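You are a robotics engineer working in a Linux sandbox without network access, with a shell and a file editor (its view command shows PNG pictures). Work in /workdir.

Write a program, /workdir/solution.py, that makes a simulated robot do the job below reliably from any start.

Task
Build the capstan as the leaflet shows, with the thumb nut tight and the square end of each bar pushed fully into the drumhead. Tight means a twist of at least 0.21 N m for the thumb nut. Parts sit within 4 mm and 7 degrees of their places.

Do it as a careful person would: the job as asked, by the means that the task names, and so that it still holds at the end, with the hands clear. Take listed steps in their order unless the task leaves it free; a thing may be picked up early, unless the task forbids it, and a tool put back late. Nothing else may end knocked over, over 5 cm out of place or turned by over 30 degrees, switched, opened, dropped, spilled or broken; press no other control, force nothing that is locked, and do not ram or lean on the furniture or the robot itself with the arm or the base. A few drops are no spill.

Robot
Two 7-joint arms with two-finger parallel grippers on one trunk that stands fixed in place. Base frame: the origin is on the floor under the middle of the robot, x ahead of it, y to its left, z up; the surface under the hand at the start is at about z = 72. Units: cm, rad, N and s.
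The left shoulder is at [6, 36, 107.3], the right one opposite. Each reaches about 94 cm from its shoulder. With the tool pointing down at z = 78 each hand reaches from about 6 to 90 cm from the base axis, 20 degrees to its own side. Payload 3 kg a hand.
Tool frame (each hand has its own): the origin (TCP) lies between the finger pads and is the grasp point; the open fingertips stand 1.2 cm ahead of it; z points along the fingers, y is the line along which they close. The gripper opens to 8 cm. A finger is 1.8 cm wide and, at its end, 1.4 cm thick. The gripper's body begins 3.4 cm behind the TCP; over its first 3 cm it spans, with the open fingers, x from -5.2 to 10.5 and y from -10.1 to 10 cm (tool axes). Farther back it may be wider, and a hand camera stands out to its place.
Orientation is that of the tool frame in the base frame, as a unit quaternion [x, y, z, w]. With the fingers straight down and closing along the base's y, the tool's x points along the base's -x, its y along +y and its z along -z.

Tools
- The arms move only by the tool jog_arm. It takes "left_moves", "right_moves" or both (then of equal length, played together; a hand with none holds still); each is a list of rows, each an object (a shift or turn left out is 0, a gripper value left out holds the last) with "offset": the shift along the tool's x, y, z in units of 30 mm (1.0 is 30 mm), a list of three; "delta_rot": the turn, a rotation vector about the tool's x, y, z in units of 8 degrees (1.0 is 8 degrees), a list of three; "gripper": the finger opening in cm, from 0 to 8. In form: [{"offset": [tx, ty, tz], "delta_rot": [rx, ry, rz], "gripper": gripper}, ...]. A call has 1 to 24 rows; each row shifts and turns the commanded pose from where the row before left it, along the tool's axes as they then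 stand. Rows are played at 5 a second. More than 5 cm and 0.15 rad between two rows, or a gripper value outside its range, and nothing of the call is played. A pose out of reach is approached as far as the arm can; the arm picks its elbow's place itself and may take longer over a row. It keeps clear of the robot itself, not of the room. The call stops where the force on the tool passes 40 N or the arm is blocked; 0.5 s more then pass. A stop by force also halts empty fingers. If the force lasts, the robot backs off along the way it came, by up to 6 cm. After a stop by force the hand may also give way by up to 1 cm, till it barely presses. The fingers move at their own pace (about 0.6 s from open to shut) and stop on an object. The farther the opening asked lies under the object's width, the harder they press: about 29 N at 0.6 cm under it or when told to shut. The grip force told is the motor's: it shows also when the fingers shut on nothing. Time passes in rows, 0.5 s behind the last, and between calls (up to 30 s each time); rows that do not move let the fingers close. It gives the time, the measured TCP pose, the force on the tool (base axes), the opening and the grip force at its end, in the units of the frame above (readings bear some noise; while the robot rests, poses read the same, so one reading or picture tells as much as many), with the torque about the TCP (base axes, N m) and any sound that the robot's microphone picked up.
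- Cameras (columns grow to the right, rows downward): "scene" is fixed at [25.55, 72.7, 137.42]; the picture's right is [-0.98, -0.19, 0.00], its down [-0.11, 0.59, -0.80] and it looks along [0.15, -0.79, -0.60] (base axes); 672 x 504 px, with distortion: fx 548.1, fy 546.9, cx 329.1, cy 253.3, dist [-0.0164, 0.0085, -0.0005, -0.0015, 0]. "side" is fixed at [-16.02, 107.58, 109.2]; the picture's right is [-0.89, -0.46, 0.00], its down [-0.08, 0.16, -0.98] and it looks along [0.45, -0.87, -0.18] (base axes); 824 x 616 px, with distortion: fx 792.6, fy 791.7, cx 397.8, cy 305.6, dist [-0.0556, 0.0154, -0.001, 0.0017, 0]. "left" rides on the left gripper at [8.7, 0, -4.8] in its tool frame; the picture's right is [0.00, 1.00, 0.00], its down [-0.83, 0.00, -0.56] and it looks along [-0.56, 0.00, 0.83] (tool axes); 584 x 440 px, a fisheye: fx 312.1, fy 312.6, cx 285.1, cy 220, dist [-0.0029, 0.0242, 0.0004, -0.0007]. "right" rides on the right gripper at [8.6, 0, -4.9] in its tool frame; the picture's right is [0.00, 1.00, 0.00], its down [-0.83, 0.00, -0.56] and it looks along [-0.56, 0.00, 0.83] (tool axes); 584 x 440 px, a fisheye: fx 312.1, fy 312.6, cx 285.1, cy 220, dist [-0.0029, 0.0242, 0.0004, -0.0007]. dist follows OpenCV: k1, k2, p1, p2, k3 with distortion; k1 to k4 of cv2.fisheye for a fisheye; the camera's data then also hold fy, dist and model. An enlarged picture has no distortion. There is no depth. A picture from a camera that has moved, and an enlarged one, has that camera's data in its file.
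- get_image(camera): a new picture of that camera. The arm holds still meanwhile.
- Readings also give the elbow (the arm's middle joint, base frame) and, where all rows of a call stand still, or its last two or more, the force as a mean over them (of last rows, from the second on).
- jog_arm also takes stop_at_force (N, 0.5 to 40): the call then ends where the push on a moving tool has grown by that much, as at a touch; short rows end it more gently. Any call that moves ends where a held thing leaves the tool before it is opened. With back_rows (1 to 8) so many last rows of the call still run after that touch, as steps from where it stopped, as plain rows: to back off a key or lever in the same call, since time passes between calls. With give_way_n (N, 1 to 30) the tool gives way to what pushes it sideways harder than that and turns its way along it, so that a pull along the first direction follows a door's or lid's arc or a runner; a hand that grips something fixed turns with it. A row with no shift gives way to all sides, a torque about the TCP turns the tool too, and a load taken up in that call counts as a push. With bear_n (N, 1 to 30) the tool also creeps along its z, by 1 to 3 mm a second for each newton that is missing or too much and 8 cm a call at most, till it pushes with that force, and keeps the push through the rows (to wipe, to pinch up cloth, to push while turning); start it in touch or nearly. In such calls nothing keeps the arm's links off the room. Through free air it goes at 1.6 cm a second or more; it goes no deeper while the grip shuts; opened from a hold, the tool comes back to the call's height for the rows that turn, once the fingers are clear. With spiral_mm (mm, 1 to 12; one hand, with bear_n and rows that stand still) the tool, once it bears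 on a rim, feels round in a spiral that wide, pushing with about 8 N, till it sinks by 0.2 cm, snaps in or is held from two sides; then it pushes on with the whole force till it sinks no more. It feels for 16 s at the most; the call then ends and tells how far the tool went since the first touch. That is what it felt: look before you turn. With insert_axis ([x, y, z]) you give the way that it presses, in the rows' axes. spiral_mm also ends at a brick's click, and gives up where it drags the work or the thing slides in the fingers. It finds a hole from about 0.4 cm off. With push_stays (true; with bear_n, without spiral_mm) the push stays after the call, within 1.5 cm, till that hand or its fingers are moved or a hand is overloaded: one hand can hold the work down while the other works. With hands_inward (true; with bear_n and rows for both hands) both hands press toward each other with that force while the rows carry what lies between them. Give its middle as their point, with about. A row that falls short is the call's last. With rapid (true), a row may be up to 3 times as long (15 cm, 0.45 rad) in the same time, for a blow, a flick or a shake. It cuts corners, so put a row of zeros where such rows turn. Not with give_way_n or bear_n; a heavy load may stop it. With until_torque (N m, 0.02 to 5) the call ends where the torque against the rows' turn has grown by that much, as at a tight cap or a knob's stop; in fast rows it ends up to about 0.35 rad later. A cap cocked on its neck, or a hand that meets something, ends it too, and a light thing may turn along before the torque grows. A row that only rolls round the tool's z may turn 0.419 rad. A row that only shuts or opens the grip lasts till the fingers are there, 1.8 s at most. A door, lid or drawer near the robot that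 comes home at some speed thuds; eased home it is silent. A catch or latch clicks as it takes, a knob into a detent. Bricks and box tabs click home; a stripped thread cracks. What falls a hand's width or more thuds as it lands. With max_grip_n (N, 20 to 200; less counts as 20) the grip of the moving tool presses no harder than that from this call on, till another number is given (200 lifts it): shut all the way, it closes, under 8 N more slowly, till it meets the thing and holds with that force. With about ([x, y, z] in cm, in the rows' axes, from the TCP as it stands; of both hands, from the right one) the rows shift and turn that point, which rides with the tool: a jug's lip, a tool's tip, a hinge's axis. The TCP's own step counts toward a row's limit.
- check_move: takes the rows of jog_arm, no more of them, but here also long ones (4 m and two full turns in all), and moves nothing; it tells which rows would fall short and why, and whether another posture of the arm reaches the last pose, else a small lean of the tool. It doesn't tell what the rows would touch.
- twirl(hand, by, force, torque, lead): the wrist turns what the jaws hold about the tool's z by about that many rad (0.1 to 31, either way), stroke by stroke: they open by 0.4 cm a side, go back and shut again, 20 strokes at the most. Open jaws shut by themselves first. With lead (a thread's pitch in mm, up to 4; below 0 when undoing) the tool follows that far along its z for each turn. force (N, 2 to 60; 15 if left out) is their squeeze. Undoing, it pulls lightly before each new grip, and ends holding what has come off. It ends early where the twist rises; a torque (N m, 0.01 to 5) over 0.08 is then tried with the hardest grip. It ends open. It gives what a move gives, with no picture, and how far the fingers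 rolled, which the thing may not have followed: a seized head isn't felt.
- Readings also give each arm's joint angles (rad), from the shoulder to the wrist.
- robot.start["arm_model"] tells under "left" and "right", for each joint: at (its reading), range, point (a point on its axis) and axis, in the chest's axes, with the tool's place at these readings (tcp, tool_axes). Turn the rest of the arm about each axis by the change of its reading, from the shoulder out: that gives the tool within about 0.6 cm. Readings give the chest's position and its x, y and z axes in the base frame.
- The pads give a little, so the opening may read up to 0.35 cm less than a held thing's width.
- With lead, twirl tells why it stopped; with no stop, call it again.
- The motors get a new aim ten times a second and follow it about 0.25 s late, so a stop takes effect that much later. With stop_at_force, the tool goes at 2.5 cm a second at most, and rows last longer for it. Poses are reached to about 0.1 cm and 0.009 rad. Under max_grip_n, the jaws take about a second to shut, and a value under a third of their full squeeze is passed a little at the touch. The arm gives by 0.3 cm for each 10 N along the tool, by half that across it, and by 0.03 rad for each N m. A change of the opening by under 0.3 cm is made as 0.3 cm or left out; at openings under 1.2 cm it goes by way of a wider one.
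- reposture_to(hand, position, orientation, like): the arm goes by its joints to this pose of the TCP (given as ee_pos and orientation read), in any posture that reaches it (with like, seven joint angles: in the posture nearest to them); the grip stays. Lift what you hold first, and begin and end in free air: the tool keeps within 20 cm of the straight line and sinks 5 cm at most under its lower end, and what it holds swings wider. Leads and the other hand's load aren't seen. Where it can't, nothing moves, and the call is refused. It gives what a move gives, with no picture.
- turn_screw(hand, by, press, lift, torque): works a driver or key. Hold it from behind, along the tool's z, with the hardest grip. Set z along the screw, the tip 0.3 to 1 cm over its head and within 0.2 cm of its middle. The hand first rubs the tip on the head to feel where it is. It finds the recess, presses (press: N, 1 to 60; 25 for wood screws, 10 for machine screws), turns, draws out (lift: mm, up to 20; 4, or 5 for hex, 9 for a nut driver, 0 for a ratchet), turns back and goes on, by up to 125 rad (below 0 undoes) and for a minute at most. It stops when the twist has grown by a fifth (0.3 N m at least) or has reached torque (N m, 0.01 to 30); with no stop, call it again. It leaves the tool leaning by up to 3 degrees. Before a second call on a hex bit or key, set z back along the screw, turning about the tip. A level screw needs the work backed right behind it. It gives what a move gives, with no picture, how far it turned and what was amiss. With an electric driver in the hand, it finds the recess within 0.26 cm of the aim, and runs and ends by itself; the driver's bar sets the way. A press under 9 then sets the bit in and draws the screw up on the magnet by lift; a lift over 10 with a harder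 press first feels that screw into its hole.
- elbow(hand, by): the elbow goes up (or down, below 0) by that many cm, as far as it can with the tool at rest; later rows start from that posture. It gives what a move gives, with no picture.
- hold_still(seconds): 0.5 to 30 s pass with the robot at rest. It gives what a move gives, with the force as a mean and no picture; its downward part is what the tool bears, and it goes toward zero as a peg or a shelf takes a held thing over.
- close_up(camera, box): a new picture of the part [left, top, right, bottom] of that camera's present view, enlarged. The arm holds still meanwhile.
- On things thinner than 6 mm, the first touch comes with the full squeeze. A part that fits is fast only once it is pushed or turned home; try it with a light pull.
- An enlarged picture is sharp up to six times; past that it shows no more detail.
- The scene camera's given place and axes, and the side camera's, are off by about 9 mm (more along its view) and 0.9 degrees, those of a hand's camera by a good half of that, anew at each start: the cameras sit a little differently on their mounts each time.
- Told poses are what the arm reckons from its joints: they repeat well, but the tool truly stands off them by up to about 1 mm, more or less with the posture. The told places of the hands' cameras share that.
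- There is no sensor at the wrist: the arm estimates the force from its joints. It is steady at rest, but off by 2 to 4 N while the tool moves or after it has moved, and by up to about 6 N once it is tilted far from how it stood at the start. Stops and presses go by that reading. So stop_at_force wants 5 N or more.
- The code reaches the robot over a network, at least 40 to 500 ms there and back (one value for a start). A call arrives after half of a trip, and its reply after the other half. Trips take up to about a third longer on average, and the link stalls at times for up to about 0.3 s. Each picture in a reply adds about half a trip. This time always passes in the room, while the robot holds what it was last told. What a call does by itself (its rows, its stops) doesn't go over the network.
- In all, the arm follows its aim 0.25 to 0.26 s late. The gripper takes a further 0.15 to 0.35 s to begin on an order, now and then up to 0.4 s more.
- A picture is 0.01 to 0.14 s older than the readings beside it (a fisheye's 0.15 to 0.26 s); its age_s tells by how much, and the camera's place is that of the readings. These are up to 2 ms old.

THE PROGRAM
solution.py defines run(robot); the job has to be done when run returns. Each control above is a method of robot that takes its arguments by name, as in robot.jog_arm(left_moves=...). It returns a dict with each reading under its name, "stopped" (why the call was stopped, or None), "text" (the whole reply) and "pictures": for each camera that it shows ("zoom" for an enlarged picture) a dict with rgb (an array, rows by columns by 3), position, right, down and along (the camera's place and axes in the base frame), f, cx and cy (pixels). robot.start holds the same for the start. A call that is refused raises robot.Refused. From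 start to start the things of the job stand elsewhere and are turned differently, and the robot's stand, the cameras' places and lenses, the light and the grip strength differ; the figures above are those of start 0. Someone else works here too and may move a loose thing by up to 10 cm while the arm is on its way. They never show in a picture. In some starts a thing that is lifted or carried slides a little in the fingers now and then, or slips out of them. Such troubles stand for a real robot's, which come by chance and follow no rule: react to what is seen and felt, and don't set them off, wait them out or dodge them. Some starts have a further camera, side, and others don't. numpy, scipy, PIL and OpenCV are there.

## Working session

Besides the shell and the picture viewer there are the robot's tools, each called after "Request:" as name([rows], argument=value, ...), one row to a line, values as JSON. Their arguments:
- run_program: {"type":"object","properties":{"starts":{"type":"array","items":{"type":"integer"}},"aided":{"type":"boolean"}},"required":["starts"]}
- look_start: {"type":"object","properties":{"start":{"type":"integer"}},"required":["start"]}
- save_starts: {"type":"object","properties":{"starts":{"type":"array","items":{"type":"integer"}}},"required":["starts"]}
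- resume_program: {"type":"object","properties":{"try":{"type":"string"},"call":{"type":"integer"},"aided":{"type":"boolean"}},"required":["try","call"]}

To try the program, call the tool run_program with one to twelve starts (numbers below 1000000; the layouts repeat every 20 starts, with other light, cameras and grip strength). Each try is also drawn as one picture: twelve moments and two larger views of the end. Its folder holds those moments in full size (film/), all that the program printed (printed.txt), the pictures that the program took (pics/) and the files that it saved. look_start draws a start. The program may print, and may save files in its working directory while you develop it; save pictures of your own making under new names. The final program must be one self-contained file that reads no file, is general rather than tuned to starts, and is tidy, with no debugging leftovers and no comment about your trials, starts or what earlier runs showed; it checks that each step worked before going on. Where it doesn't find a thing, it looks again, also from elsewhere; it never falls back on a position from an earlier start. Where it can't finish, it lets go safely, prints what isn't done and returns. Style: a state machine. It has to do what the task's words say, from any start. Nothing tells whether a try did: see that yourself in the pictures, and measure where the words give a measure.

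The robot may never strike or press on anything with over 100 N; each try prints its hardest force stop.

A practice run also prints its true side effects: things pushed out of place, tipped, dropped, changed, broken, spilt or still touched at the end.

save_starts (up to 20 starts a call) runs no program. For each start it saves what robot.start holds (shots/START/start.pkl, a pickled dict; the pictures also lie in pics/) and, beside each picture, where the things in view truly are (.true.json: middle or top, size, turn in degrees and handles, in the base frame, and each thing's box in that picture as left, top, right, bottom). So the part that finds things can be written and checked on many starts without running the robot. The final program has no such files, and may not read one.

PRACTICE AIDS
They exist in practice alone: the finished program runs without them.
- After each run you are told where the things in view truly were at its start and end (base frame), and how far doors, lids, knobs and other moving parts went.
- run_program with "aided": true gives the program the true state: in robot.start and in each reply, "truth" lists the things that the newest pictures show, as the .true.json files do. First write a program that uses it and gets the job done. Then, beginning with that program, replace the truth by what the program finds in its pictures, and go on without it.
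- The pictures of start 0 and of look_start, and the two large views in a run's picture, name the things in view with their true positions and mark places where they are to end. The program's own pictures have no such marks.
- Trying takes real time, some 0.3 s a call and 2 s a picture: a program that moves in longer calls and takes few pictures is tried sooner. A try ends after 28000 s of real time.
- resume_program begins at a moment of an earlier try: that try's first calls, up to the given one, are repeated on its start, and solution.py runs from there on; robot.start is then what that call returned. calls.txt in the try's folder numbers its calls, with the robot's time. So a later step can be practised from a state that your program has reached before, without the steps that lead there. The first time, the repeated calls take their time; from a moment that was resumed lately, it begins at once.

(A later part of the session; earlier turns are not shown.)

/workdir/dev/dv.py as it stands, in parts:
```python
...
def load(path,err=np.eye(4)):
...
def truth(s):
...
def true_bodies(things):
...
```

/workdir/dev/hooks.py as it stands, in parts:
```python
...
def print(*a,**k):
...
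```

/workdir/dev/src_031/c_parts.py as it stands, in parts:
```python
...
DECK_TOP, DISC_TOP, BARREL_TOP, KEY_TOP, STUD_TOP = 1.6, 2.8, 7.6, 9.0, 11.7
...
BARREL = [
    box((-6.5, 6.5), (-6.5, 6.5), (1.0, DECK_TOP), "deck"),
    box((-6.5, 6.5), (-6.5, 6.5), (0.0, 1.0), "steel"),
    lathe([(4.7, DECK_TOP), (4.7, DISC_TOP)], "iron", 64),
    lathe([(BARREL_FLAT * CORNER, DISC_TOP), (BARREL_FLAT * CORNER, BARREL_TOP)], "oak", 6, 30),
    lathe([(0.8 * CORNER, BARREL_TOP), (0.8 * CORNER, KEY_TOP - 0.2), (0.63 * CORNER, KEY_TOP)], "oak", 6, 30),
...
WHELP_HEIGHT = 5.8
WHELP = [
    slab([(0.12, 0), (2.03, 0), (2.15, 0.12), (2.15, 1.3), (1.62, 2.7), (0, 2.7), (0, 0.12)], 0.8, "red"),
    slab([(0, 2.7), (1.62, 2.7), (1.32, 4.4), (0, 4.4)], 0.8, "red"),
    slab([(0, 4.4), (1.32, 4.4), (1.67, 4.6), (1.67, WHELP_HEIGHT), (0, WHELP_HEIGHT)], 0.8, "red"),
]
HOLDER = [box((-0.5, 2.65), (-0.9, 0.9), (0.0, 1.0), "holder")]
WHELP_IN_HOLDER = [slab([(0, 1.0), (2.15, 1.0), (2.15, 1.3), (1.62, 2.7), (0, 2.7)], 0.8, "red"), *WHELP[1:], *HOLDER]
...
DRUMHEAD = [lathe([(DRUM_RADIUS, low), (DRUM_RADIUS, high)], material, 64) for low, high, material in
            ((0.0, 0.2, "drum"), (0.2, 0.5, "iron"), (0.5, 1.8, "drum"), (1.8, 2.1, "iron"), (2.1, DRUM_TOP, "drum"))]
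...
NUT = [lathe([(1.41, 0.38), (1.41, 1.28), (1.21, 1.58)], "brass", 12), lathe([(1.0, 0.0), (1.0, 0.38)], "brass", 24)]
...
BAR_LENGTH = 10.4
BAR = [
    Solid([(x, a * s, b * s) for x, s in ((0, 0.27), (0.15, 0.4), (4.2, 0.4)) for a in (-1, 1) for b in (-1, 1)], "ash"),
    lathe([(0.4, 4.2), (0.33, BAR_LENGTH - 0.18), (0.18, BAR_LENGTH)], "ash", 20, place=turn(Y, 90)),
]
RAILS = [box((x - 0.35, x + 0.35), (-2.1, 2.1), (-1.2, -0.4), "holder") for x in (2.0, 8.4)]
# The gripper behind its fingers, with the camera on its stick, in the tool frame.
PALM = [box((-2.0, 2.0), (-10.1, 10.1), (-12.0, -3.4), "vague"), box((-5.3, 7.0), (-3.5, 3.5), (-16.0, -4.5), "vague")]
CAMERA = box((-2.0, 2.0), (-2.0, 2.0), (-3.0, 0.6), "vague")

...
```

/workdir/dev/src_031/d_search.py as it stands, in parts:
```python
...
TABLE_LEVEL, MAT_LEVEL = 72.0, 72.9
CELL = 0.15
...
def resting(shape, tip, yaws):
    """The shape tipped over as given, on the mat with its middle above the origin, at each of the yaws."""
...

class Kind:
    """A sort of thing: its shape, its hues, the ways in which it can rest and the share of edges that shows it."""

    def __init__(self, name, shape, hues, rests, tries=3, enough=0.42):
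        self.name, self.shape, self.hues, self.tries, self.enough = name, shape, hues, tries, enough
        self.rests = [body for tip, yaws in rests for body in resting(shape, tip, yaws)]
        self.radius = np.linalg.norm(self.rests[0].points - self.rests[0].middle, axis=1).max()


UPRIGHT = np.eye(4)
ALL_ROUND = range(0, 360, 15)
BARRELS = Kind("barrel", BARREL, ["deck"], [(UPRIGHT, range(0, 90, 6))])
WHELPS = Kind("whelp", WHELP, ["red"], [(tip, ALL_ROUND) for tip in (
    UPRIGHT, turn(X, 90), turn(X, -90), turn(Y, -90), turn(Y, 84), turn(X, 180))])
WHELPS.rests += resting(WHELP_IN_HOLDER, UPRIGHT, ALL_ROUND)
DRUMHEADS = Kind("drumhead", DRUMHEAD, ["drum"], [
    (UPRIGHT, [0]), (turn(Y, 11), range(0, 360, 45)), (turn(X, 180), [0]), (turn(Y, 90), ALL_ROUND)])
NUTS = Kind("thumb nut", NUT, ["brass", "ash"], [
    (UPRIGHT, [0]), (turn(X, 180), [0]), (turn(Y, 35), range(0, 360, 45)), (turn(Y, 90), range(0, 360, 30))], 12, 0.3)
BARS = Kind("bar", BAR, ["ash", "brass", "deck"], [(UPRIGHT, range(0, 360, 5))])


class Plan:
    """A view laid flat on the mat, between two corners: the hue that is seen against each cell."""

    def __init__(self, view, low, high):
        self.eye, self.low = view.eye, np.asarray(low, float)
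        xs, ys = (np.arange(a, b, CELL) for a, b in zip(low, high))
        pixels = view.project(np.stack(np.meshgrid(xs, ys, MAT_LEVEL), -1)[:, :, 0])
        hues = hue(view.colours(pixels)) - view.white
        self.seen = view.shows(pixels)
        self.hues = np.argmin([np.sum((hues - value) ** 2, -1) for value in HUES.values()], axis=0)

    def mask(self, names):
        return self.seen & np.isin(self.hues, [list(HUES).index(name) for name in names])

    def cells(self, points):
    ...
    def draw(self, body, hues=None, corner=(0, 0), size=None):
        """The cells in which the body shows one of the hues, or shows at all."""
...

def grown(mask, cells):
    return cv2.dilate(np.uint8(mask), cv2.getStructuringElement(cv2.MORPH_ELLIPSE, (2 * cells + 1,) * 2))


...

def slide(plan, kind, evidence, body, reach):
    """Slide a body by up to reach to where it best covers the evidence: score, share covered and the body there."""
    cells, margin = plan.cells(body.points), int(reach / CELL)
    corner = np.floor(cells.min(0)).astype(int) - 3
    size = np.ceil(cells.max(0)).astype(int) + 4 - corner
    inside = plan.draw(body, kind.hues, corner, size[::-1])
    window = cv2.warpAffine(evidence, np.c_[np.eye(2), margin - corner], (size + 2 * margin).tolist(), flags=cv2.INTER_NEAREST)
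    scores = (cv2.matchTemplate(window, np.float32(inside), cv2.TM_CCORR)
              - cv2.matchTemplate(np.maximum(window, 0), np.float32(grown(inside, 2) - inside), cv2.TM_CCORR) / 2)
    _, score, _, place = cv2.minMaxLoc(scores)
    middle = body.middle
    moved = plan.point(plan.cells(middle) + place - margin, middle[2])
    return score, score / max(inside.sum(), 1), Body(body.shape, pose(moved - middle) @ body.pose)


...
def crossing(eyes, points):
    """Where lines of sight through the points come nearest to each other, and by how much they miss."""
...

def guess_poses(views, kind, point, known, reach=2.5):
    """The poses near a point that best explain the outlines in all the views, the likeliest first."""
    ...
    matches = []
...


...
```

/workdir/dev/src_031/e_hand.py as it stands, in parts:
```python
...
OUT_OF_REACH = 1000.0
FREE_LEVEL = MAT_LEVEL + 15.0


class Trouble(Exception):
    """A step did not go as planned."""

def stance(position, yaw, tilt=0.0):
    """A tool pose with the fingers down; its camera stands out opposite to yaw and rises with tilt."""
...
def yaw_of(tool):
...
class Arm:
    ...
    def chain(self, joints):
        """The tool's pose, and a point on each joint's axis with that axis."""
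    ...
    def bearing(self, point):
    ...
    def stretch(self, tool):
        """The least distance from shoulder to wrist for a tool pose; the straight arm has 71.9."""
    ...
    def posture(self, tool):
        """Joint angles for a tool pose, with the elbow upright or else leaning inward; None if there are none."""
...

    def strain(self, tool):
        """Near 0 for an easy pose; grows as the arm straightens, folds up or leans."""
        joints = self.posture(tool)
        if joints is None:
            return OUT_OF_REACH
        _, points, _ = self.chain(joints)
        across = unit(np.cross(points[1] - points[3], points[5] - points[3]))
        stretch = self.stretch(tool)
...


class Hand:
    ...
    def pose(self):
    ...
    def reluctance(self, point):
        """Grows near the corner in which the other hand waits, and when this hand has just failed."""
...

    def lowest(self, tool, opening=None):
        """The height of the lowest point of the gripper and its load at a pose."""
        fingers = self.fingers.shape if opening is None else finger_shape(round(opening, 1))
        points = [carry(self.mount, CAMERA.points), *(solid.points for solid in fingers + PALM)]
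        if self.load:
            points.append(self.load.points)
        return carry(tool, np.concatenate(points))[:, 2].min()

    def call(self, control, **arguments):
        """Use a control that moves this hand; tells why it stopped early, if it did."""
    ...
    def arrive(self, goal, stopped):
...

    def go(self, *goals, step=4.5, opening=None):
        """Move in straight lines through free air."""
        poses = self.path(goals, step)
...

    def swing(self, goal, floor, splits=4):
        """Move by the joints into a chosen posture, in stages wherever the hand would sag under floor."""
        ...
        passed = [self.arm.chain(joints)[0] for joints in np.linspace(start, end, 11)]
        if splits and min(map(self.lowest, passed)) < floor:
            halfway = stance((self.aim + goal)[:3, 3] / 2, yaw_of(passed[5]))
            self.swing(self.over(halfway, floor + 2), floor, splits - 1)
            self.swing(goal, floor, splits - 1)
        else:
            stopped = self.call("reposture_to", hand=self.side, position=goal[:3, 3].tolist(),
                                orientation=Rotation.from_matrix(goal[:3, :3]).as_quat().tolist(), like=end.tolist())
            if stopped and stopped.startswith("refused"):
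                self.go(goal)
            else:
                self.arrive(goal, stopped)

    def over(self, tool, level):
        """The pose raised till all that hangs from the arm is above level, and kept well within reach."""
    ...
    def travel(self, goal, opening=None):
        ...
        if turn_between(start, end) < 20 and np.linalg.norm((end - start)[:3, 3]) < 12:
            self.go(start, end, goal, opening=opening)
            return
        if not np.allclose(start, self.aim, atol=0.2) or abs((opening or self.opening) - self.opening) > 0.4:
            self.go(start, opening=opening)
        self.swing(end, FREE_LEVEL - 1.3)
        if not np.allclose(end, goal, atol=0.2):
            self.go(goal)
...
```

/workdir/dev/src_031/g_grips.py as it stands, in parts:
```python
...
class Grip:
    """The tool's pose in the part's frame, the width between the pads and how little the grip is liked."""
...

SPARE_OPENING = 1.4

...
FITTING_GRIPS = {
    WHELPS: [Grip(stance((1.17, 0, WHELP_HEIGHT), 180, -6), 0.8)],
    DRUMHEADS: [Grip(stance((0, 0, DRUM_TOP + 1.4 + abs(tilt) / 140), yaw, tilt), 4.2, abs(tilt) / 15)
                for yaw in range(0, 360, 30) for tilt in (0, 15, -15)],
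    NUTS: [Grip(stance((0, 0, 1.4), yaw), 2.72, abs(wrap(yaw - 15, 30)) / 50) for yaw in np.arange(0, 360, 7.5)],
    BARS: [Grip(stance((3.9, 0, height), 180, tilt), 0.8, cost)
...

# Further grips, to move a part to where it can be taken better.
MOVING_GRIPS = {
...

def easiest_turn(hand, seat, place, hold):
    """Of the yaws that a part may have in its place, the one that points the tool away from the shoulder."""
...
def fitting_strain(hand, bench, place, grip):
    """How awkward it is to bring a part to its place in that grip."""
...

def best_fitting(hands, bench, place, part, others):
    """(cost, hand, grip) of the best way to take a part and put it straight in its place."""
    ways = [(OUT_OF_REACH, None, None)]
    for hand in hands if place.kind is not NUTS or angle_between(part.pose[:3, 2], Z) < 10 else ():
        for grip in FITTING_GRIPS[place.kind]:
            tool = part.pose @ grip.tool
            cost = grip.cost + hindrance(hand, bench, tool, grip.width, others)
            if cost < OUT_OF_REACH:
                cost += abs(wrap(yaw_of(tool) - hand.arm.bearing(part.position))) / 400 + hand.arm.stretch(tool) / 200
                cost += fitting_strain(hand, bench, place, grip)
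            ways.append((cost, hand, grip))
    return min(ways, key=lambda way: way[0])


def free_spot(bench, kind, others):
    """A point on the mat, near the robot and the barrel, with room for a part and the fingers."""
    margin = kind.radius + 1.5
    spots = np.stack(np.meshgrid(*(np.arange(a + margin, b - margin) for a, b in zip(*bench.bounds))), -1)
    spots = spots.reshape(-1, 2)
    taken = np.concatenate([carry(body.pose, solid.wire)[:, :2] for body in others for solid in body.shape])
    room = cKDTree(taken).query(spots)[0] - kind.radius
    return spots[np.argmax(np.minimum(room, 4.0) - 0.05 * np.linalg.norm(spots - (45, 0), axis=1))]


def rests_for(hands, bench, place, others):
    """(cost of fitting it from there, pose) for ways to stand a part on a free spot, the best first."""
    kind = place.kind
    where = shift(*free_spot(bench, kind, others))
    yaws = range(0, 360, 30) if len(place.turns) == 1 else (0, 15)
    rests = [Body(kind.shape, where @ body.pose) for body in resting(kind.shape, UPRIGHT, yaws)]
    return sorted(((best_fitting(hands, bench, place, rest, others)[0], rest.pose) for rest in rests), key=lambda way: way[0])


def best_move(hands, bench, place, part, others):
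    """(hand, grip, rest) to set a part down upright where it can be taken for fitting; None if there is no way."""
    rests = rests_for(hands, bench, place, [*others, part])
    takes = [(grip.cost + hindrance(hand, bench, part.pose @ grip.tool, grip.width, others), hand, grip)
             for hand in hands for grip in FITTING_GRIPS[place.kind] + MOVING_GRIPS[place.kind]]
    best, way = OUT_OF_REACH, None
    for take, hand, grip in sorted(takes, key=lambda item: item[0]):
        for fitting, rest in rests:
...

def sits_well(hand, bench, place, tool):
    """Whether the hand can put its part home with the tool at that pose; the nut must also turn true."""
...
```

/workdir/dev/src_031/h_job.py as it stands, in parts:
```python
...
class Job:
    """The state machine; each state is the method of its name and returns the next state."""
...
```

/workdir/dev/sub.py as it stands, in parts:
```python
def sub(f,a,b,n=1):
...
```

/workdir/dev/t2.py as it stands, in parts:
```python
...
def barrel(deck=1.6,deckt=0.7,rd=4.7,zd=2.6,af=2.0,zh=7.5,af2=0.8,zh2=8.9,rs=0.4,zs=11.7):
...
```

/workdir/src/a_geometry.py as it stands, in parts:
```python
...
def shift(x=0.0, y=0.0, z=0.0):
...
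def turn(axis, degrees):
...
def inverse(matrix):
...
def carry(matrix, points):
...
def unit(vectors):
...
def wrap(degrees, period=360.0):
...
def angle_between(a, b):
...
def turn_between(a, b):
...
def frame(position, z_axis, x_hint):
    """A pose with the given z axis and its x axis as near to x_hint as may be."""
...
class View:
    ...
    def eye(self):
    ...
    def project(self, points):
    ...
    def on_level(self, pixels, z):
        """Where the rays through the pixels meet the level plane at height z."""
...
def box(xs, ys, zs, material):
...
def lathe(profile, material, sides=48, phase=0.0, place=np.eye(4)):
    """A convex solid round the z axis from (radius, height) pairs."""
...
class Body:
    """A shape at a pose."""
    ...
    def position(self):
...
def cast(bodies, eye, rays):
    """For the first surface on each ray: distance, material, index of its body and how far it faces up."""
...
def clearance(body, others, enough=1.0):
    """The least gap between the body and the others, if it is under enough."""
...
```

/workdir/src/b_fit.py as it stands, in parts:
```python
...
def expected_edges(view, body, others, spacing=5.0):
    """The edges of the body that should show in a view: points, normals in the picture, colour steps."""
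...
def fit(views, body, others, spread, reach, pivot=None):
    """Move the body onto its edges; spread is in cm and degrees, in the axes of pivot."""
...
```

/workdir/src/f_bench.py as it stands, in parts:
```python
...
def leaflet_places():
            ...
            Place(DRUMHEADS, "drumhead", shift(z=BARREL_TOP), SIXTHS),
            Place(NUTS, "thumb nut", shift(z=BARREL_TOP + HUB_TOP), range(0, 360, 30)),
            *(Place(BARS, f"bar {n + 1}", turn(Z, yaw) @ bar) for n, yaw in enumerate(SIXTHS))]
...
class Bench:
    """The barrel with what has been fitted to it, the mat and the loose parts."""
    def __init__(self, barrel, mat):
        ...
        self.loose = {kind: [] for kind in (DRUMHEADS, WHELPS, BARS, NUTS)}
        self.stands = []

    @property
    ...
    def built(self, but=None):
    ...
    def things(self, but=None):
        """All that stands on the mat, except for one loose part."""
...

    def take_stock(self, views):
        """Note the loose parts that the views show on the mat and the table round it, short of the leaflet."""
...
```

View /workdir/m1.png

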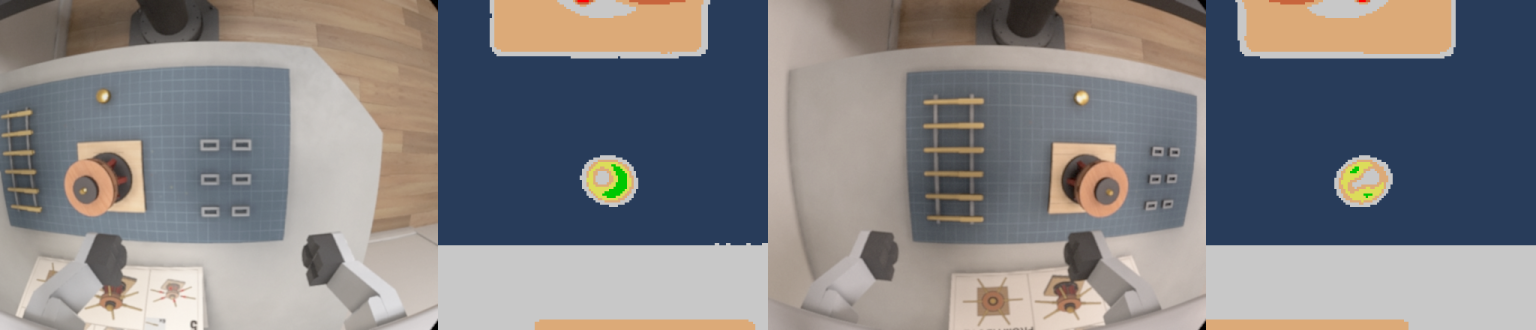

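```bash
cd /workdir; python3 - <<'E'
exec(open('/workdir/dev/sub.py').read())
c='src/c_parts.py'
sub(c,'''lathe([(0.4, 4.2), (0.33, BAR_LENGTH - 0.18), (0.18, BAR_LENGTH)]''','''lathe([(0.39, 4.2), (0.34, BAR_LENGTH - 0.22), (0.22, BAR_LENGTH)]''')
sub(c,'''PALM = [box((-2.0, 2.0), (-10.1, 10.1), (-12.0, -3.4), "vague"), box((-5.3, 7.0), (-3.5, 3.5), (-16.0, -4.5), "vague")]
''','''PALM = [box((-2.0, 2.0), (-10.1, 10.1), (-12.0, -3.4), "vague"), box((-5.3, 7.0), (-3.5, 3.5), (-16.0, -4.5), "vague"),
        lathe([(6.0, -27.0), (6.0, -12.0)], "vague", 8)]
WRIST = [box((-7.5, 7.5), (-7.5, 7.5), (-7.5, 7.5), "vague")]
''')
d='src/d_search.py'
s=open(d).read()
a=s.index('class Kind:'); b=s.index('class Plan:')
s=s[:a]+'''class Kind:
    """A sort of thing and how it is recognised.

    hues are those that it shows, its own first, and alike are the materials that may be taken for it.
    rests are its ways to lie on a level, and leans further ones for when it has fallen onto something.
    enough is the share of its edges that shows it, and gloss the width (cells) of its highlights.
    """

    def __init__(self, name, shape, hues, alike, rests, leans=(), tries=3, enough=0.42, gloss=0):
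        self.name, self.shape, self.hues, self.alike = name, shape, hues, alike
        self.tries, self.enough, self.gloss = tries, enough, gloss
        self.rests, self.leans = ([body for tip, yaws in ways for body in resting(shape, tip, yaws)] for ways in (rests, leans))
        self.radius = np.linalg.norm(self.rests[0].points - self.rests[0].middle, axis=1).max()


UPRIGHT = np.eye(4)
ALL_ROUND, TWELFTHS = range(0, 360, 15), range(0, 360, 30)
EVERY_TIP = [turn(Y, pitch) @ turn(Z, roll) for pitch in range(22, 170, 17)
             for roll in np.linspace(0, 360, 4 * round(4 * np.sin(np.radians(pitch))), endpoint=False)]

BARRELS = Kind("barrel", BARREL, ["deck"], [], [(UPRIGHT, range(0, 90, 6))])
WHELPS = Kind("whelp", WHELP, ["red"], ["red", "oak"],
              [(tip, ALL_ROUND) for tip in (UPRIGHT, turn(X, 90), turn(X, -90), turn(Y, -90), turn(Y, 84), turn(X, 180))],
              [(tip, ALL_ROUND) for tip in EVERY_TIP])
WHELPS.rests += resting(WHELP_IN_HOLDER, UPRIGHT, ALL_ROUND)
DRUMHEADS = Kind("drumhead", DRUMHEAD, ["drum"], ["drum", "oak"],
                 [(UPRIGHT, [0]), (turn(Y, 11), range(0, 360, 45)), (turn(X, 180), [0]), (turn(Y, 90), ALL_ROUND)],
                 [(turn(Y, pitch), TWELFTHS) for pitch in (22, 33, 45, 60, 75, 160)])
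NUTS = Kind("thumb nut", NUT, ["brass", "ash"], ["brass", "ash"],
            [(UPRIGHT, [0]), (turn(X, 180), [0]), (turn(Y, 35), range(0, 360, 45)), (turn(Y, 90), TWELFTHS)],
            [(turn(Y, pitch), TWELFTHS) for pitch in (18, 55, 72, 110, 135, 160)], tries=12, enough=0.3, gloss=5)
BARS = Kind("bar", BAR, ["ash", "brass", "deck"], ["ash", "brass", "deck"], [(UPRIGHT, range(0, 360, 5))],
            [(turn(Y, pitch), range(0, 360, 6)) for pitch in (*range(-72, 0, 8), *range(8, 80, 8))])


'''+s[b:]
a=s.index('def grown('); b=s.index('def slide(')
s=s[:a]+'''def disc(cells):
    return cv2.getStructuringElement(cv2.MORPH_ELLIPSE, (2 * cells + 1,) * 2)


def grown(mask, cells):
    return cv2.dilate(np.uint8(mask), disc(cells))


def evidence_of(plan, kind, known):
    """For each cell 1 where it shows the kind's hue, -1 where it shows another and 0 where it tells nothing."""
    behind, alike, tall = np.zeros((3, *plan.seen.shape), np.uint8)
    for body in known:
        behind |= plan.draw(body)
        alike |= plan.draw(body, kind.alike)
        tall |= plan.draw(Body([solid for solid in body.shape if carry(body.pose, solid.middle)[2] > MAT_LEVEL + DISC_TOP], body.pose))
    mask = np.where(grown(behind, 3), plan.mask(kind.hues[:1]), plan.mask(kind.hues)) & (grown(alike, 3) == 0)
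    mask = cv2.morphologyEx(np.uint8(mask), cv2.MORPH_OPEN, np.ones((2, 2)))
    mask = cv2.morphologyEx(mask, cv2.MORPH_CLOSE, disc(kind.gloss))
    unsure = ~plan.seen | (grown(alike | tall, 3) > 0)
    return np.float32(np.where(mask, 1, np.where(unsure, 0, -1)))


'''+s[b:]
a=s.index('def guess_poses(')
s=s[:a]+'''def guess_poses(views, kind, rests, rough, known, reach=2.5):
    """The poses near a rough one that best explain the outlines in all the views, the likeliest first."""
    near = shift(*rough.middle[:2], max(0.0, rough.points[:, 2].min() - MAT_LEVEL))
    centres = [view.on_level(view.project(rough.middle), MAT_LEVEL)[:2] for view in views]
    plans = [Plan(view, centre - 15, centre + 15) for view, centre in zip(views, centres)]
    evidences = [evidence_of(plan, kind, known) for plan in plans]
    matches = []
    for rest in rests:
        body = Body(rest.shape, near @ rest.pose)
        scores, covers, slid = zip(*(slide(plan, kind, evidence, body, reach) for plan, evidence in zip(plans, evidences)))
        middle, miss = crossing([view.eye for view in views], [each.middle for each in slid])
        if np.mean(covers) > 0.25 and TABLE_LEVEL - MAT_LEVEL - 0.7 < middle[2] - rest.middle[2] < near[2, 3] + 4.5:
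            matches.append((sum(scores) / (1 + miss), Body(rest.shape, pose(middle - body.middle) @ body.pose)))
    matches.sort(key=lambda match: -match[0])
    guesses = []
    for score, body in matches:
        if score < 0.5 * matches[0][0] or len(guesses) == 24:
            break
        alike = [guess for guess in guesses if guess.shape is body.shape and np.allclose(guess.pose[2, :3], body.pose[2, :3])]
        if len(alike) < kind.tries and all(turn_between(body.pose, guess.pose) > 25 for guess in alike):
            guesses.append(body)
    return guesses


def locate(views, kind, rough, known, others):
    """The thing of a kind near a rough pose, fitted to its edges, and the share of them that was found."""
    best, share, body = 0.0, 0.0, None
    for rests, trust in ((kind.rests, 1.0), (kind.leans, 0.8)):
        for guess in guess_poses(views, kind, rests, rough, known) if share < 1.6 * kind.enough else ():
            found = fit(views, guess, others, (0.4, 0.4, 0.4, 8, 8, 8), 0.6, pivot=pose(guess.middle))
            worth = trust * found**3 * sum(len(expected_edges(view, guess, others)[0]) for view in views)
            if worth > best:
                best, share, body = worth, found, guess
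    for level in (TABLE_LEVEL, MAT_LEVEL) if body else ():
        gap = body.points[:, 2].min() - level
        if abs(gap) < 0.35:
            body.pose = shift(z=-gap) @ body.pose
    return share, body
'''
open(d,'w').write(s)

e='src/e_hand.py'
sub(e,'''    def strain(self, tool):
        """Near 0 for an easy pose; grows as the arm straightens, folds up or leans."""
        joints = self.posture(tool)
        if joints is None:
            return OUT_OF_REACH
        _, points, _ = self.chain(joints)
''','''    def strain(self, tool, obstacles=()):
        """Near 0 for an easy pose; grows as the arm straightens, folds up or leans."""
        joints = self.posture(tool)
        if joints is None:
            return OUT_OF_REACH
        _, points, _ = self.chain(joints)
        if points[5, 2] < MAT_LEVEL + 11 or clearance(Body(WRIST, pose(points[5])), obstacles) < 1:
            return OUT_OF_REACH
''')
sub(e,'''    def go(self, *goals, step=4.5, opening=None):
        """Move in straight lines through free air."""''','''    def go(self, *goals, step=CAREFUL, opening=None):
        """Move in straight lines, by step in each row."""''')
sub(e,'''FREE_LEVEL = MAT_LEVEL + 15.0
''','''FREE_LEVEL = MAT_LEVEL + 15.0

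# Lengths of a row (cm): among the things on the bench, and above them.
CAREFUL, BRISK = 1.0, 4.5
''')
sub(e,'''        if splits and min(map(self.lowest, passed)) < floor:
            halfway = stance((self.aim + goal)[:3, 3] / 2, yaw_of(passed[5]))
            self.swing(self.over(halfway, floor + 2), floor, splits - 1)
            self.swing(goal, floor, splits - 1)
        else:
            stopped = self.call("reposture_to", hand=self.side, position=goal[:3, 3].tolist(),
                                orientation=Rotation.from_matrix(goal[:3, :3]).as_quat().tolist(), like=end.tolist())
            if stopped and stopped.startswith("refused"):
                self.go(goal)
            else:
                self.arrive(goal, stopped)
''','''        if not splits or min(map(self.lowest, passed)) > floor:
            stopped = self.call("reposture_to", hand=self.side, position=goal[:3, 3].tolist(),
                                orientation=Rotation.from_matrix(goal[:3, :3]).as_quat().tolist(), like=end.tolist())
            if not str(stopped).startswith("refused"):
                return self.arrive(goal, stopped)
            if not splits or turn_between(self.aim, goal) < 45:
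                return self.go(goal, step=BRISK / 2)
        halfway = stance((self.aim + goal)[:3, 3] / 2, yaw_of(passed[5]))
        self.swing(self.over(halfway, floor + 2), floor, splits - 1)
        self.swing(goal, floor, splits - 1)
''')
sub(e,'''            self.go(start, end, goal, opening=opening)
            return
        if not np.allclose(start, self.aim, atol=0.2) or abs((opening or self.opening) - self.opening) > 0.4:
            self.go(start, opening=opening)
        self.swing(end, FREE_LEVEL - 1.3)
''','''            self.go(start, end, step=BRISK, opening=opening)
        else:
            if not np.allclose(start, self.aim, atol=0.2) or abs((opening or self.opening) - self.opening) > 0.4:
                self.go(start, step=BRISK, opening=opening)
            self.swing(end, FREE_LEVEL - 1.3)
''')

f='src/f_bench.py'
s=open(f).read()
a=s.index('    def take_stock(')
s=s[:a]+'''    def note_parts(self, kind, views):
        """Add the loose parts of a kind that the views show on the mat and the table round it, short of the leaflet."""
        low, high = self.bounds
        sighted = []
        for view in views:
            for body in spot(Plan(view, low - (10, 16), high + (5, 16)), kind, self.things()):
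                way = body.middle - view.eye
                reach = cast(self.built(), view.eye, unit(way)[None])[0][0] - 0.6
                body.pose = pose(unit(way) * min(0.0, reach - np.linalg.norm(way))) @ body.pose
                distances = [np.linalg.norm(body.middle - other.eye) for other in views]
                if body.middle[0] < high[0] + 3 and np.linalg.norm(body.middle - view.eye) < min(distances) + 3:
                    sighted.append((min(distances), body))
        for _, body in sorted(sighted, key=lambda sighting: sighting[0]):
            if all(np.linalg.norm((body.middle - other.middle)[:2]) > 2.5 for other in self.loose[kind]):
                self.loose[kind].append(body)

    def take_stock(self, views):
        """Note anew where the loose parts are, and where the mat is not bare."""
        for bodies in self.loose.values():
            bodies.clear()
        for kind in self.loose:
            if not all(place.filled for place in self.places if place.kind is kind):
                self.note_parts(kind, views)
        low, high = self.bounds
        bare = np.any([Plan(view, low + 1, high - 1).mask(["mat"]) for view in views], axis=0)
        covered = cv2.morphologyEx(np.uint8(~bare), cv2.MORPH_OPEN, np.ones((3, 3)))
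        self.clutter = low + 1 + CELL * np.argwhere(covered)[:, ::-1]
'''
s=s.replace('''        self.stands = []
''','''        self.stands, self.clutter = [], np.zeros((0, 2))
''')
open(f,'w').write(s)
sub(f,'range(0, 360, 30)),','TWELFTHS),')

g='src/g_grips.py'
s=open(g).read()
a=s.index('# Further grips'); b=s.index('def easiest_turn')
s=s[:a]+'''# Where a part can be pinched however it lies: a point, the line along which the fingers close, and the width.
PINCHES = {
    WHELPS: [((0.84, 0, 5.3), X, 1.67), ((1.07, 0, 0.7), X, 2.15), ((0.85, 0, 2.9), Z, WHELP_HEIGHT),
             *(((0.85, 0, z), Y, 0.8) for z in (5.1, 2.9, 0.8))],
    DRUMHEADS: [((0, 0, 2.9), turn(Z, yaw)[:3, 0], 4.2) for yaw in range(0, 180, 30)],
    NUTS: [((0, 0, 0.79), Z, 1.58), *(((0, 0, 0.83), turn(Z, yaw)[:3, 0], 2.72) for yaw in range(0, 180, 15))],
    BARS: [((x, 0, 0), Y, width) for x, width in ((1.0, 0.8), (3.3, 0.8), (5.5, 0.76), (7.5, 0.72), (9.4, 0.69))],
}

# The ways to put a part down: first those from which it can be fitted, then those halfway there.
STANDINGS = {
    WHELPS: [[UPRIGHT], [turn(X, 90), turn(X, -90)]],
    DRUMHEADS: [[UPRIGHT]],
    NUTS: [[UPRIGHT], [turn(Y, 90) @ turn(Z, roll) for roll in ALL_ROUND], [turn(X, 180)]],
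    BARS: [[turn(X, roll) for roll in range(0, 360, 90)]],
}
STEEPEST, HIGHEST_DROP = 82, 0.9


class Take:
    """A hand and its grip on a part, how awkward that is, and the shift that leads out into the open from there."""

    def __init__(self, cost, hand, grip):
        self.cost, self.hand, self.grip, self.exit = cost, hand, grip, None


def upward(tool):
    """The steepest way up that doesn't go across the pads."""
    return unit(Z - tool[2, 1] * tool[:3, 1])


def room_for(hand, bench, tool, width, others):
    """The least gap round the gripper at a pose, with its fingers open round a width."""
    opening = width + SPARE_OPENING
    lowest = hand.lowest(tool, opening)
    if lowest < TABLE_LEVEL + 0.1:
        return 0.0
    return hand.room(tool, opening, others if lowest > MAT_LEVEL + 0.1 else [*others, bench.mat])


def hindrance(hand, bench, tool, width, others):
    """How awkward it is to stand at a pose with the fingers open round a width."""
    room = room_for(hand, bench, tool, width, others) if angle_between(tool[:3, 2], -Z) < STEEPEST else 0.0
    if room < 0.05:
        return OUT_OF_REACH
    shunned = sum(np.linalg.norm((tool - failed)[:3, 3]) < 1.0 and turn_between(tool, failed) < 15 for failed in bench.failures)
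    return 1 - room + 2 * shunned + hand.arm.strain(tool, others) + hand.reluctance(tool[:3, 3])


def loose_grips(hand, bench, kind, part, others):
    """Grips on a part as it lies, each as deep as there is room for."""
    grips = []
    for point, axis, width in PINCHES[kind]:
        across = part.pose[:3, :3] @ axis
        for side in (across, -across) if abs(across[2]) < 0.75 else ():
            down = side[2] * side - Z
            level = frame(carry(part.pose, point), down, np.cross(side, down))
            for tilt in (0, -10, -20, 20, 35, 48):
                for lift in (0.5, 0.75, 0.95, 1.08):
                    tool = level @ shift(z=-lift) @ turn(Y, tilt)
                    if room_for(hand, bench, tool, width, [part, *others]) > 0.05:
                        cost = 0.3 + abs(tilt) / 60 + 0.3 * lift + abs(side[2]) + 0.05 * np.linalg.norm(tool[:3, 3] - part.middle)
                        grips.append(Grip(inverse(part.pose) @ tool, width, cost))
                        break
    return grips


def find_exit(take, bench, part, others):
    """See whether the hand can come and go straight down and up, along the tool or from outside the capstan."""
    hand, tool = take.hand, part.pose @ take.grip.tool
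    lift = HOVER * upward(tool)
    others = [other for other in others if other.points[:, 2].max() > part.points[:, 2].min() + HOVER - 0.3]
    apart = [other for other in others if clearance(part, [other]) > -0.15]
    for way in (0 * Z, -10 * tool[:3, 2], 12 * unit((part.middle - bench.barrel.position) * (1, 1, 0))):
        path = [pose(lift + step) for step in np.r_[np.linspace(0 * Z, way, 16 if way.any() else 0), np.linspace(way, way + 12 * Z, 16)]]
        if (all(hand.room(step @ tool, take.grip.width + SPARE_OPENING, others) > 0.2 for step in path[::3])
                and all(clearance(Body(part.shape, step @ part.pose), apart) > -0.05 for step in path)
                and hand.arm.strain(pose(lift + way) @ tool, others) < OUT_OF_REACH):
            take.exit = way
            return True
    return False


def feasible(takes, bench, part, others):
    """The takes that have a way in and out, the least awkward first."""
    takes = sorted((take for take in takes if take.cost < OUT_OF_REACH), key=lambda take: take.cost)
    return (take for take in takes if find_exit(take, bench, part, others))


'''+s[b:]
a=s.index('def best_fitting('); b=s.index('def sits_well')
s=s[:a]+'''def best_fitting(hands, bench, place, part, others):
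    """The best take to put a part straight in its place; None if there is none."""
    takes = []
    for hand in hands if place.kind is not NUTS or angle_between(part.pose[:3, 2], Z) < 10 else ():
        for grip in FITTING_GRIPS[place.kind]:
            tool = part.pose @ grip.tool
            cost = grip.cost + hindrance(hand, bench, tool, grip.width, others) if tool[2, 2] < -0.6 else OUT_OF_REACH
            if cost < OUT_OF_REACH:
                cost += abs(wrap(yaw_of(tool) - hand.arm.bearing(part.position))) / 400 + hand.arm.stretch(tool) / 200
                takes.append(Take(cost + fitting_strain(hand, bench, place, grip), hand, grip))
    return next(feasible(takes, bench, part, others), None)


def free_spots(bench, kind, others):
    """Three points on the mat with room for a part and the fingers, the handiest first."""
    margin = kind.radius + 1.5
    spots = np.stack(np.meshgrid(*(np.arange(a + margin, b - margin) for a, b in zip(*bench.bounds))), -1).reshape(-1, 2)
    taken = [carry(body.pose, solid.wire)[:, :2] for body in others for solid in body.shape]
    room = cKDTree(np.concatenate([bench.clutter, *taken])).query(spots)[0] - kind.radius
    worth = (np.minimum(room, 4.0) - 0.05 * np.linalg.norm(spots - (47, 0), axis=1)
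             + 0.1 * np.minimum(np.linalg.norm(spots - bench.barrel.position[:2], axis=1), 22))
    chosen = []
    while len(chosen) < 3 and (not chosen or room[np.argmax(worth)] > 1.5):
        chosen.append(spots[np.argmax(worth)])
        worth -= 10 * (np.linalg.norm(spots - chosen[-1], axis=1) < 10)
    return chosen


class Parking:
    """The ways to put a part down on a free spot, so that it can be taken better from there."""

    def __init__(self, hands, bench, place, others):
        self.hands, self.bench, self.place, self.others = hands, bench, place, others
        self.spots = free_spots(bench, place.kind, others)
        self.sequels = {}

    def sequel(self, spot, yaw):
        """How awkward it is to fit the part from standing upright on a spot at a yaw."""
        key = (*spot, yaw % (360 / len(self.place.turns)))
        if key not in self.sequels:
            shape = self.place.kind.shape
            part = Body(shape, shift(*spot) @ resting(shape, UPRIGHT, [yaw])[0].pose)
            take = best_fitting(self.hands, self.bench, self.place, part, self.others)
            self.sequels[key] = min(take.cost, 20.0) if take else 20.0
        return self.sequels[key]

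    def tips(self, hold, stage):
        """The standings of a stage that a hold allows. A nut may be let go leaning, as it then rights itself."""
        tips = []
        for tip in STANDINGS[self.place.kind][stage]:
            fingers = (tip @ inverse(hold))[:3, 2]
            tilt = angle_between(fingers, -Z)
            lean = np.clip(tilt - 45, 0, 15) if self.place.kind is NUTS else 0.0
            if tilt - lean < STEEPEST:
                tips.append((tilt, turn(unit(np.cross(fingers, -Z)), lean) @ tip))
        return [tip for _, tip in sorted(tips, key=lambda item: item[0])[:2]]

    def best(self, hand, hold, width, stage):
        """(cost, pose of the part) for the best way to put it down at a stage."""
        best = (OUT_OF_REACH, None)
        for rank, spot in enumerate(self.spots):
            for tip in self.tips(hold, stage):
                for yaw, body in zip(TWELFTHS, resting(self.place.kind.shape, tip, TWELFTHS)):
                    rest = shift(*spot) @ body.pose
                    drop = max(0.0, MAT_LEVEL + 0.12 - hand.lowest(rest @ inverse(hold), width + SPARE_OPENING))
                    cost = rank + 2 * drop + (0.0 if stage else self.sequel(spot, yaw))
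                    if drop < HIGHEST_DROP and cost < best[0]:
                        rest = shift(z=drop) @ rest
                        cost += hindrance(hand, self.bench, rest @ inverse(hold), width, self.others)
                        best = min(best, (cost, rest), key=lambda way: way[0])
        return best


def best_move(hands, bench, place, part, others):
    """(take, rest) to put a part down nearer to how it can be taken for fitting; None if there is no way."""
    kind = place.kind
    parking = Parking(hands, bench, place, [*others, part])
    grips = FITTING_GRIPS[kind] + loose_grips(hands[0], bench, kind, part, others)
    for stage in range(len(STANDINGS[kind])):
        takes = (Take(grip.cost + hindrance(hand, bench, part.pose @ grip.tool, grip.width, others), hand, grip)
                 for grip in grips if parking.tips(inverse(grip.tool), stage) for hand in hands)
        best, move = 15.0 if stage + 1 < len(STANDINGS[kind]) else OUT_OF_REACH, None
        for count, take in enumerate(feasible(takes, bench, part, others)):
            if take.cost > best or count > (6 if move else 25):
                break
            cost, rest = parking.best(take.hand, inverse(take.grip.tool), take.grip.width, stage)
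            if take.cost + cost < best:
                best, move = take.cost + cost, (take, rest)
        if move:
            return move
    return None


def best_rest(hands, hand, bench, place):
    """The best pose in which to put down the part that a hand holds."""
    parking = Parking(hands, bench, place, bench.things())
    for stage in range(len(STANDINGS[place.kind])):
        _, rest = parking.best(hand, hand.load.pose, hand.grip.width, stage)
        if rest is not None:
            return rest
    raise Trouble(f"there is no room to put the {place.kind.name} down")


'''+s[b:]
s=s.replace('SPARE_OPENING = 1.4','SPARE_OPENING, HOVER = 1.4, 2.2')
open(g,'w').write(s)
sub(e,'''    def lowest(self, tool, opening=None):
        """The height of the lowest point of the gripper and its load at a pose."""''','''    def lowest(self, tool, opening=None):
        """The height of the lowest point of the gripper at a pose: with its load, or else empty at an opening."""''')
sub(e,'''        if self.load:
            points.append''','''        if self.load and opening is None:
            points.append''')
sub(f,'''        self.stands, self.clutter = [], np.zeros((0, 2))
''','''        self.stands, self.clutter = [], np.zeros((0, 2))
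        self.failures = []
''')
E
cat > dev/t38.py <<'E'
exec(open('/workdir/dev/dv.py').read())
import time
class R: start=pickle.load(open('/workdir/shots/0/start.pkl','rb'))
def mkbench(s,filled=0):
    tb=true_bodies(truth(s)); barrel=[b for n,b in tb if n=='barrel'][0]
    b=Bench(barrel,Body([box((38,71),(-33,33),(72,72.9),'mat')],np.eye(4)))
    for n,x in tb:
        if n=='whelp': x.shape=WHELP_IN_HOLDER
        if n!='barrel': b.loose[dict(whelp=WHELPS,bar=BARS,drum=DRUMHEADS,nut=NUTS)[n]].append(x)
    for p in b.places[:filled]:
        p.filled=True; x=b.loose[p.kind].pop()
        if p.kind is WHELPS: b.stands.append(Body(HOLDER,x.pose))
        if p.kind is BARS: b.stands.append(Body(RAILS,x.pose))
    return b
job=Job(R); hands=job.hands
ang=lambda tool: (round(yaw_of(tool)),round(angle_between(tool[:3,2],-Z)))
def plan(b,place,part):
    t=time.time(); o=b.things(); f=best_fitting(hands,b,place,part,o)
    if f: return print('  fit',f.hand.side,round(f.cost,2),f.exit.round(),f'{time.time()-t:.1f}s')
    m=best_move(hands,b,place,part,o)
    if not m: return print('  NONE',f'{time.time()-t:.1f}s')
    tk,rest=m; put=rest@tk.grip.tool
    print('  move',tk.hand.side,f'{tk.cost:.2f} w{tk.grip.width}',ang(part.pose@tk.grip.tool),tk.exit.round(),'->',rest[:3,3].round(1),'up',rest[2,:3].round(2),ang(put),np.degrees(tk.hand.arm.posture(put)).round(),f'{time.time()-t:.1f}s',flush=True)
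    return Body(part.shape,rest)
if __name__=='__main__':
  rng=np.random.default_rng(0)
  for s in (0,3,7,9,13,16):
    b=mkbench(s,2); print(s,b.barrel.position)
    for i in range(2):
        while True:
            part=Body(WHELP,shift(*(b.barrel.position[:2]+rng.uniform(-14,14,2)))@resting(WHELP,turn(X,90*rng.choice([-1,1])),[rng.uniform(0,360)])[0].pose)
            if clearance(part,b.things())>0.1 and 39<part.middle[0]<70: break
        print(' at',part.middle.round(1),round(clearance(part,b.things(),5),1),end=''); plan(b,b.places[2],part)
E
python3 dev/t38.py
```

```text
0 [49.    0.   72.85]
 at [57.8 11.6 73.3] 2.4  move right 1.00 w1.67 (-232, 10) [0. 0. 0.] -> [ 62.5 -16.4  72.9] up [0. 0. 1.] (-90, 80) [ -1.  51.   0. 104.  85.  81.  26.] 4.1s
 at [45.7 13.9 73.3] 0.6  move right 1.78 w1.67 (83, 10) [0. 0. 0.] -> [ 64.7 -16.4  72.9] up [0. 0. 1.] (-90, 80) [ -1.  51.   0. 103.  85.  81.  26.] 3.7s
3 [54.    5.   72.85]
 at [43.8 11.2 73.3] 2.0  move left 0.92 w1.67 (-81, 10) [0. 0. 0.] -> [43.2 -7.3 72.9] up [0. 0. 1.] (-150, 80) [ 70.  50.  -0. 106. -76.  85. -24.] 4.0s
 at [63.3 13.  73.3] 0.2  move left 1.09 w1.67 (-134, 20) [0. 0. 0.] -> [40.2 -8.4 73.3] up [ 0. -1.  0.] (-120, 20) [ 50.  38.  -0. 117. -32.  37. -42.] 4.2s
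7 [59.    5.   72.85]
 at [46.6  0.4 73.3] 2.8  move right 0.92 w1.67 (-36, 10) [0. 0. 0.] -> [43.5 -6.8 72.9] up [0. 0. 1.] (-240, 80) [ 61.  48.  -0. 111. -57.  92. -19.] 4.4s
 at [62.6 17.  73.3] 2.0  move left 1.49 w1.67 (-106, 20) [0. 0. 0.] -> [40.2 -8.4 73.3] up [ 0. -1.  0.] (-120, 20) [ 50.  38.  -0. 117. -32.  37. -42.] 4.2s
9 [ 59.   -10.    72.85]
 at [48.2 -3.6 73.3] 2.1  move right 1.63 w1.67 (64, 10) [0. 0. 0.] -> [43.6  4.5 72.9] up [0. 0. 1.] (-180, 80) [  66.   41.   -0.  127. -111.   75.  -12.] 4.3s
 at [69.9 -1.  73.3] 1.8  move right 0.87 w5.8 (84, 0) [0. 0. 0.] -> [46.7  6.1 73.3] up [ 0. -1.  0.] (-240, 0) [ 48.  37.  -0. 122.  -0.  21. -72.] 4.6s
13 [69.    5.   72.85]
 at [56.9  0.6 73.3] 3.7  move left 0.64 w5.8 (-192, 0) [0. 0. 0.] -> [44.6  2.  73.3] up [ 0. -1.  0.] (60, 0) [ 42.  35.  -0. 125.  -0.  20. 102.] 5.1s
 at [66.4 16.5 73.3] 1.6  move left 0.93 w1.67 (-74, 0) [0. 0. 0.] -> [46.1 -3.4 73.3] up [0. 1. 0.] (60, 0) [ 39.  35.  -0. 125.  -0.  20.  99.] 3.8s
16 [54.    5.   72.85]
 at [63.   2.6 73.3] 1.3  move right 1.14 w5.8 (-176, 10) [0. 0. 0.] -> [68.  -9.4 73.3] up [0. 1. 0.] (30, 10) [ 26.  46.   0. 105.   2.  18.  -6.] 1.7s
 at [50.2 -6.8 73.3] 2.6  move right 0.63 w5.8 (55, 0) [0. 0. 0.] -> [63.2 -5.4 73.3] up [0. 1. 0.] (-150, 0) [  26.   48.   -0.   99.    0.   34. -184.] 4.1s
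```

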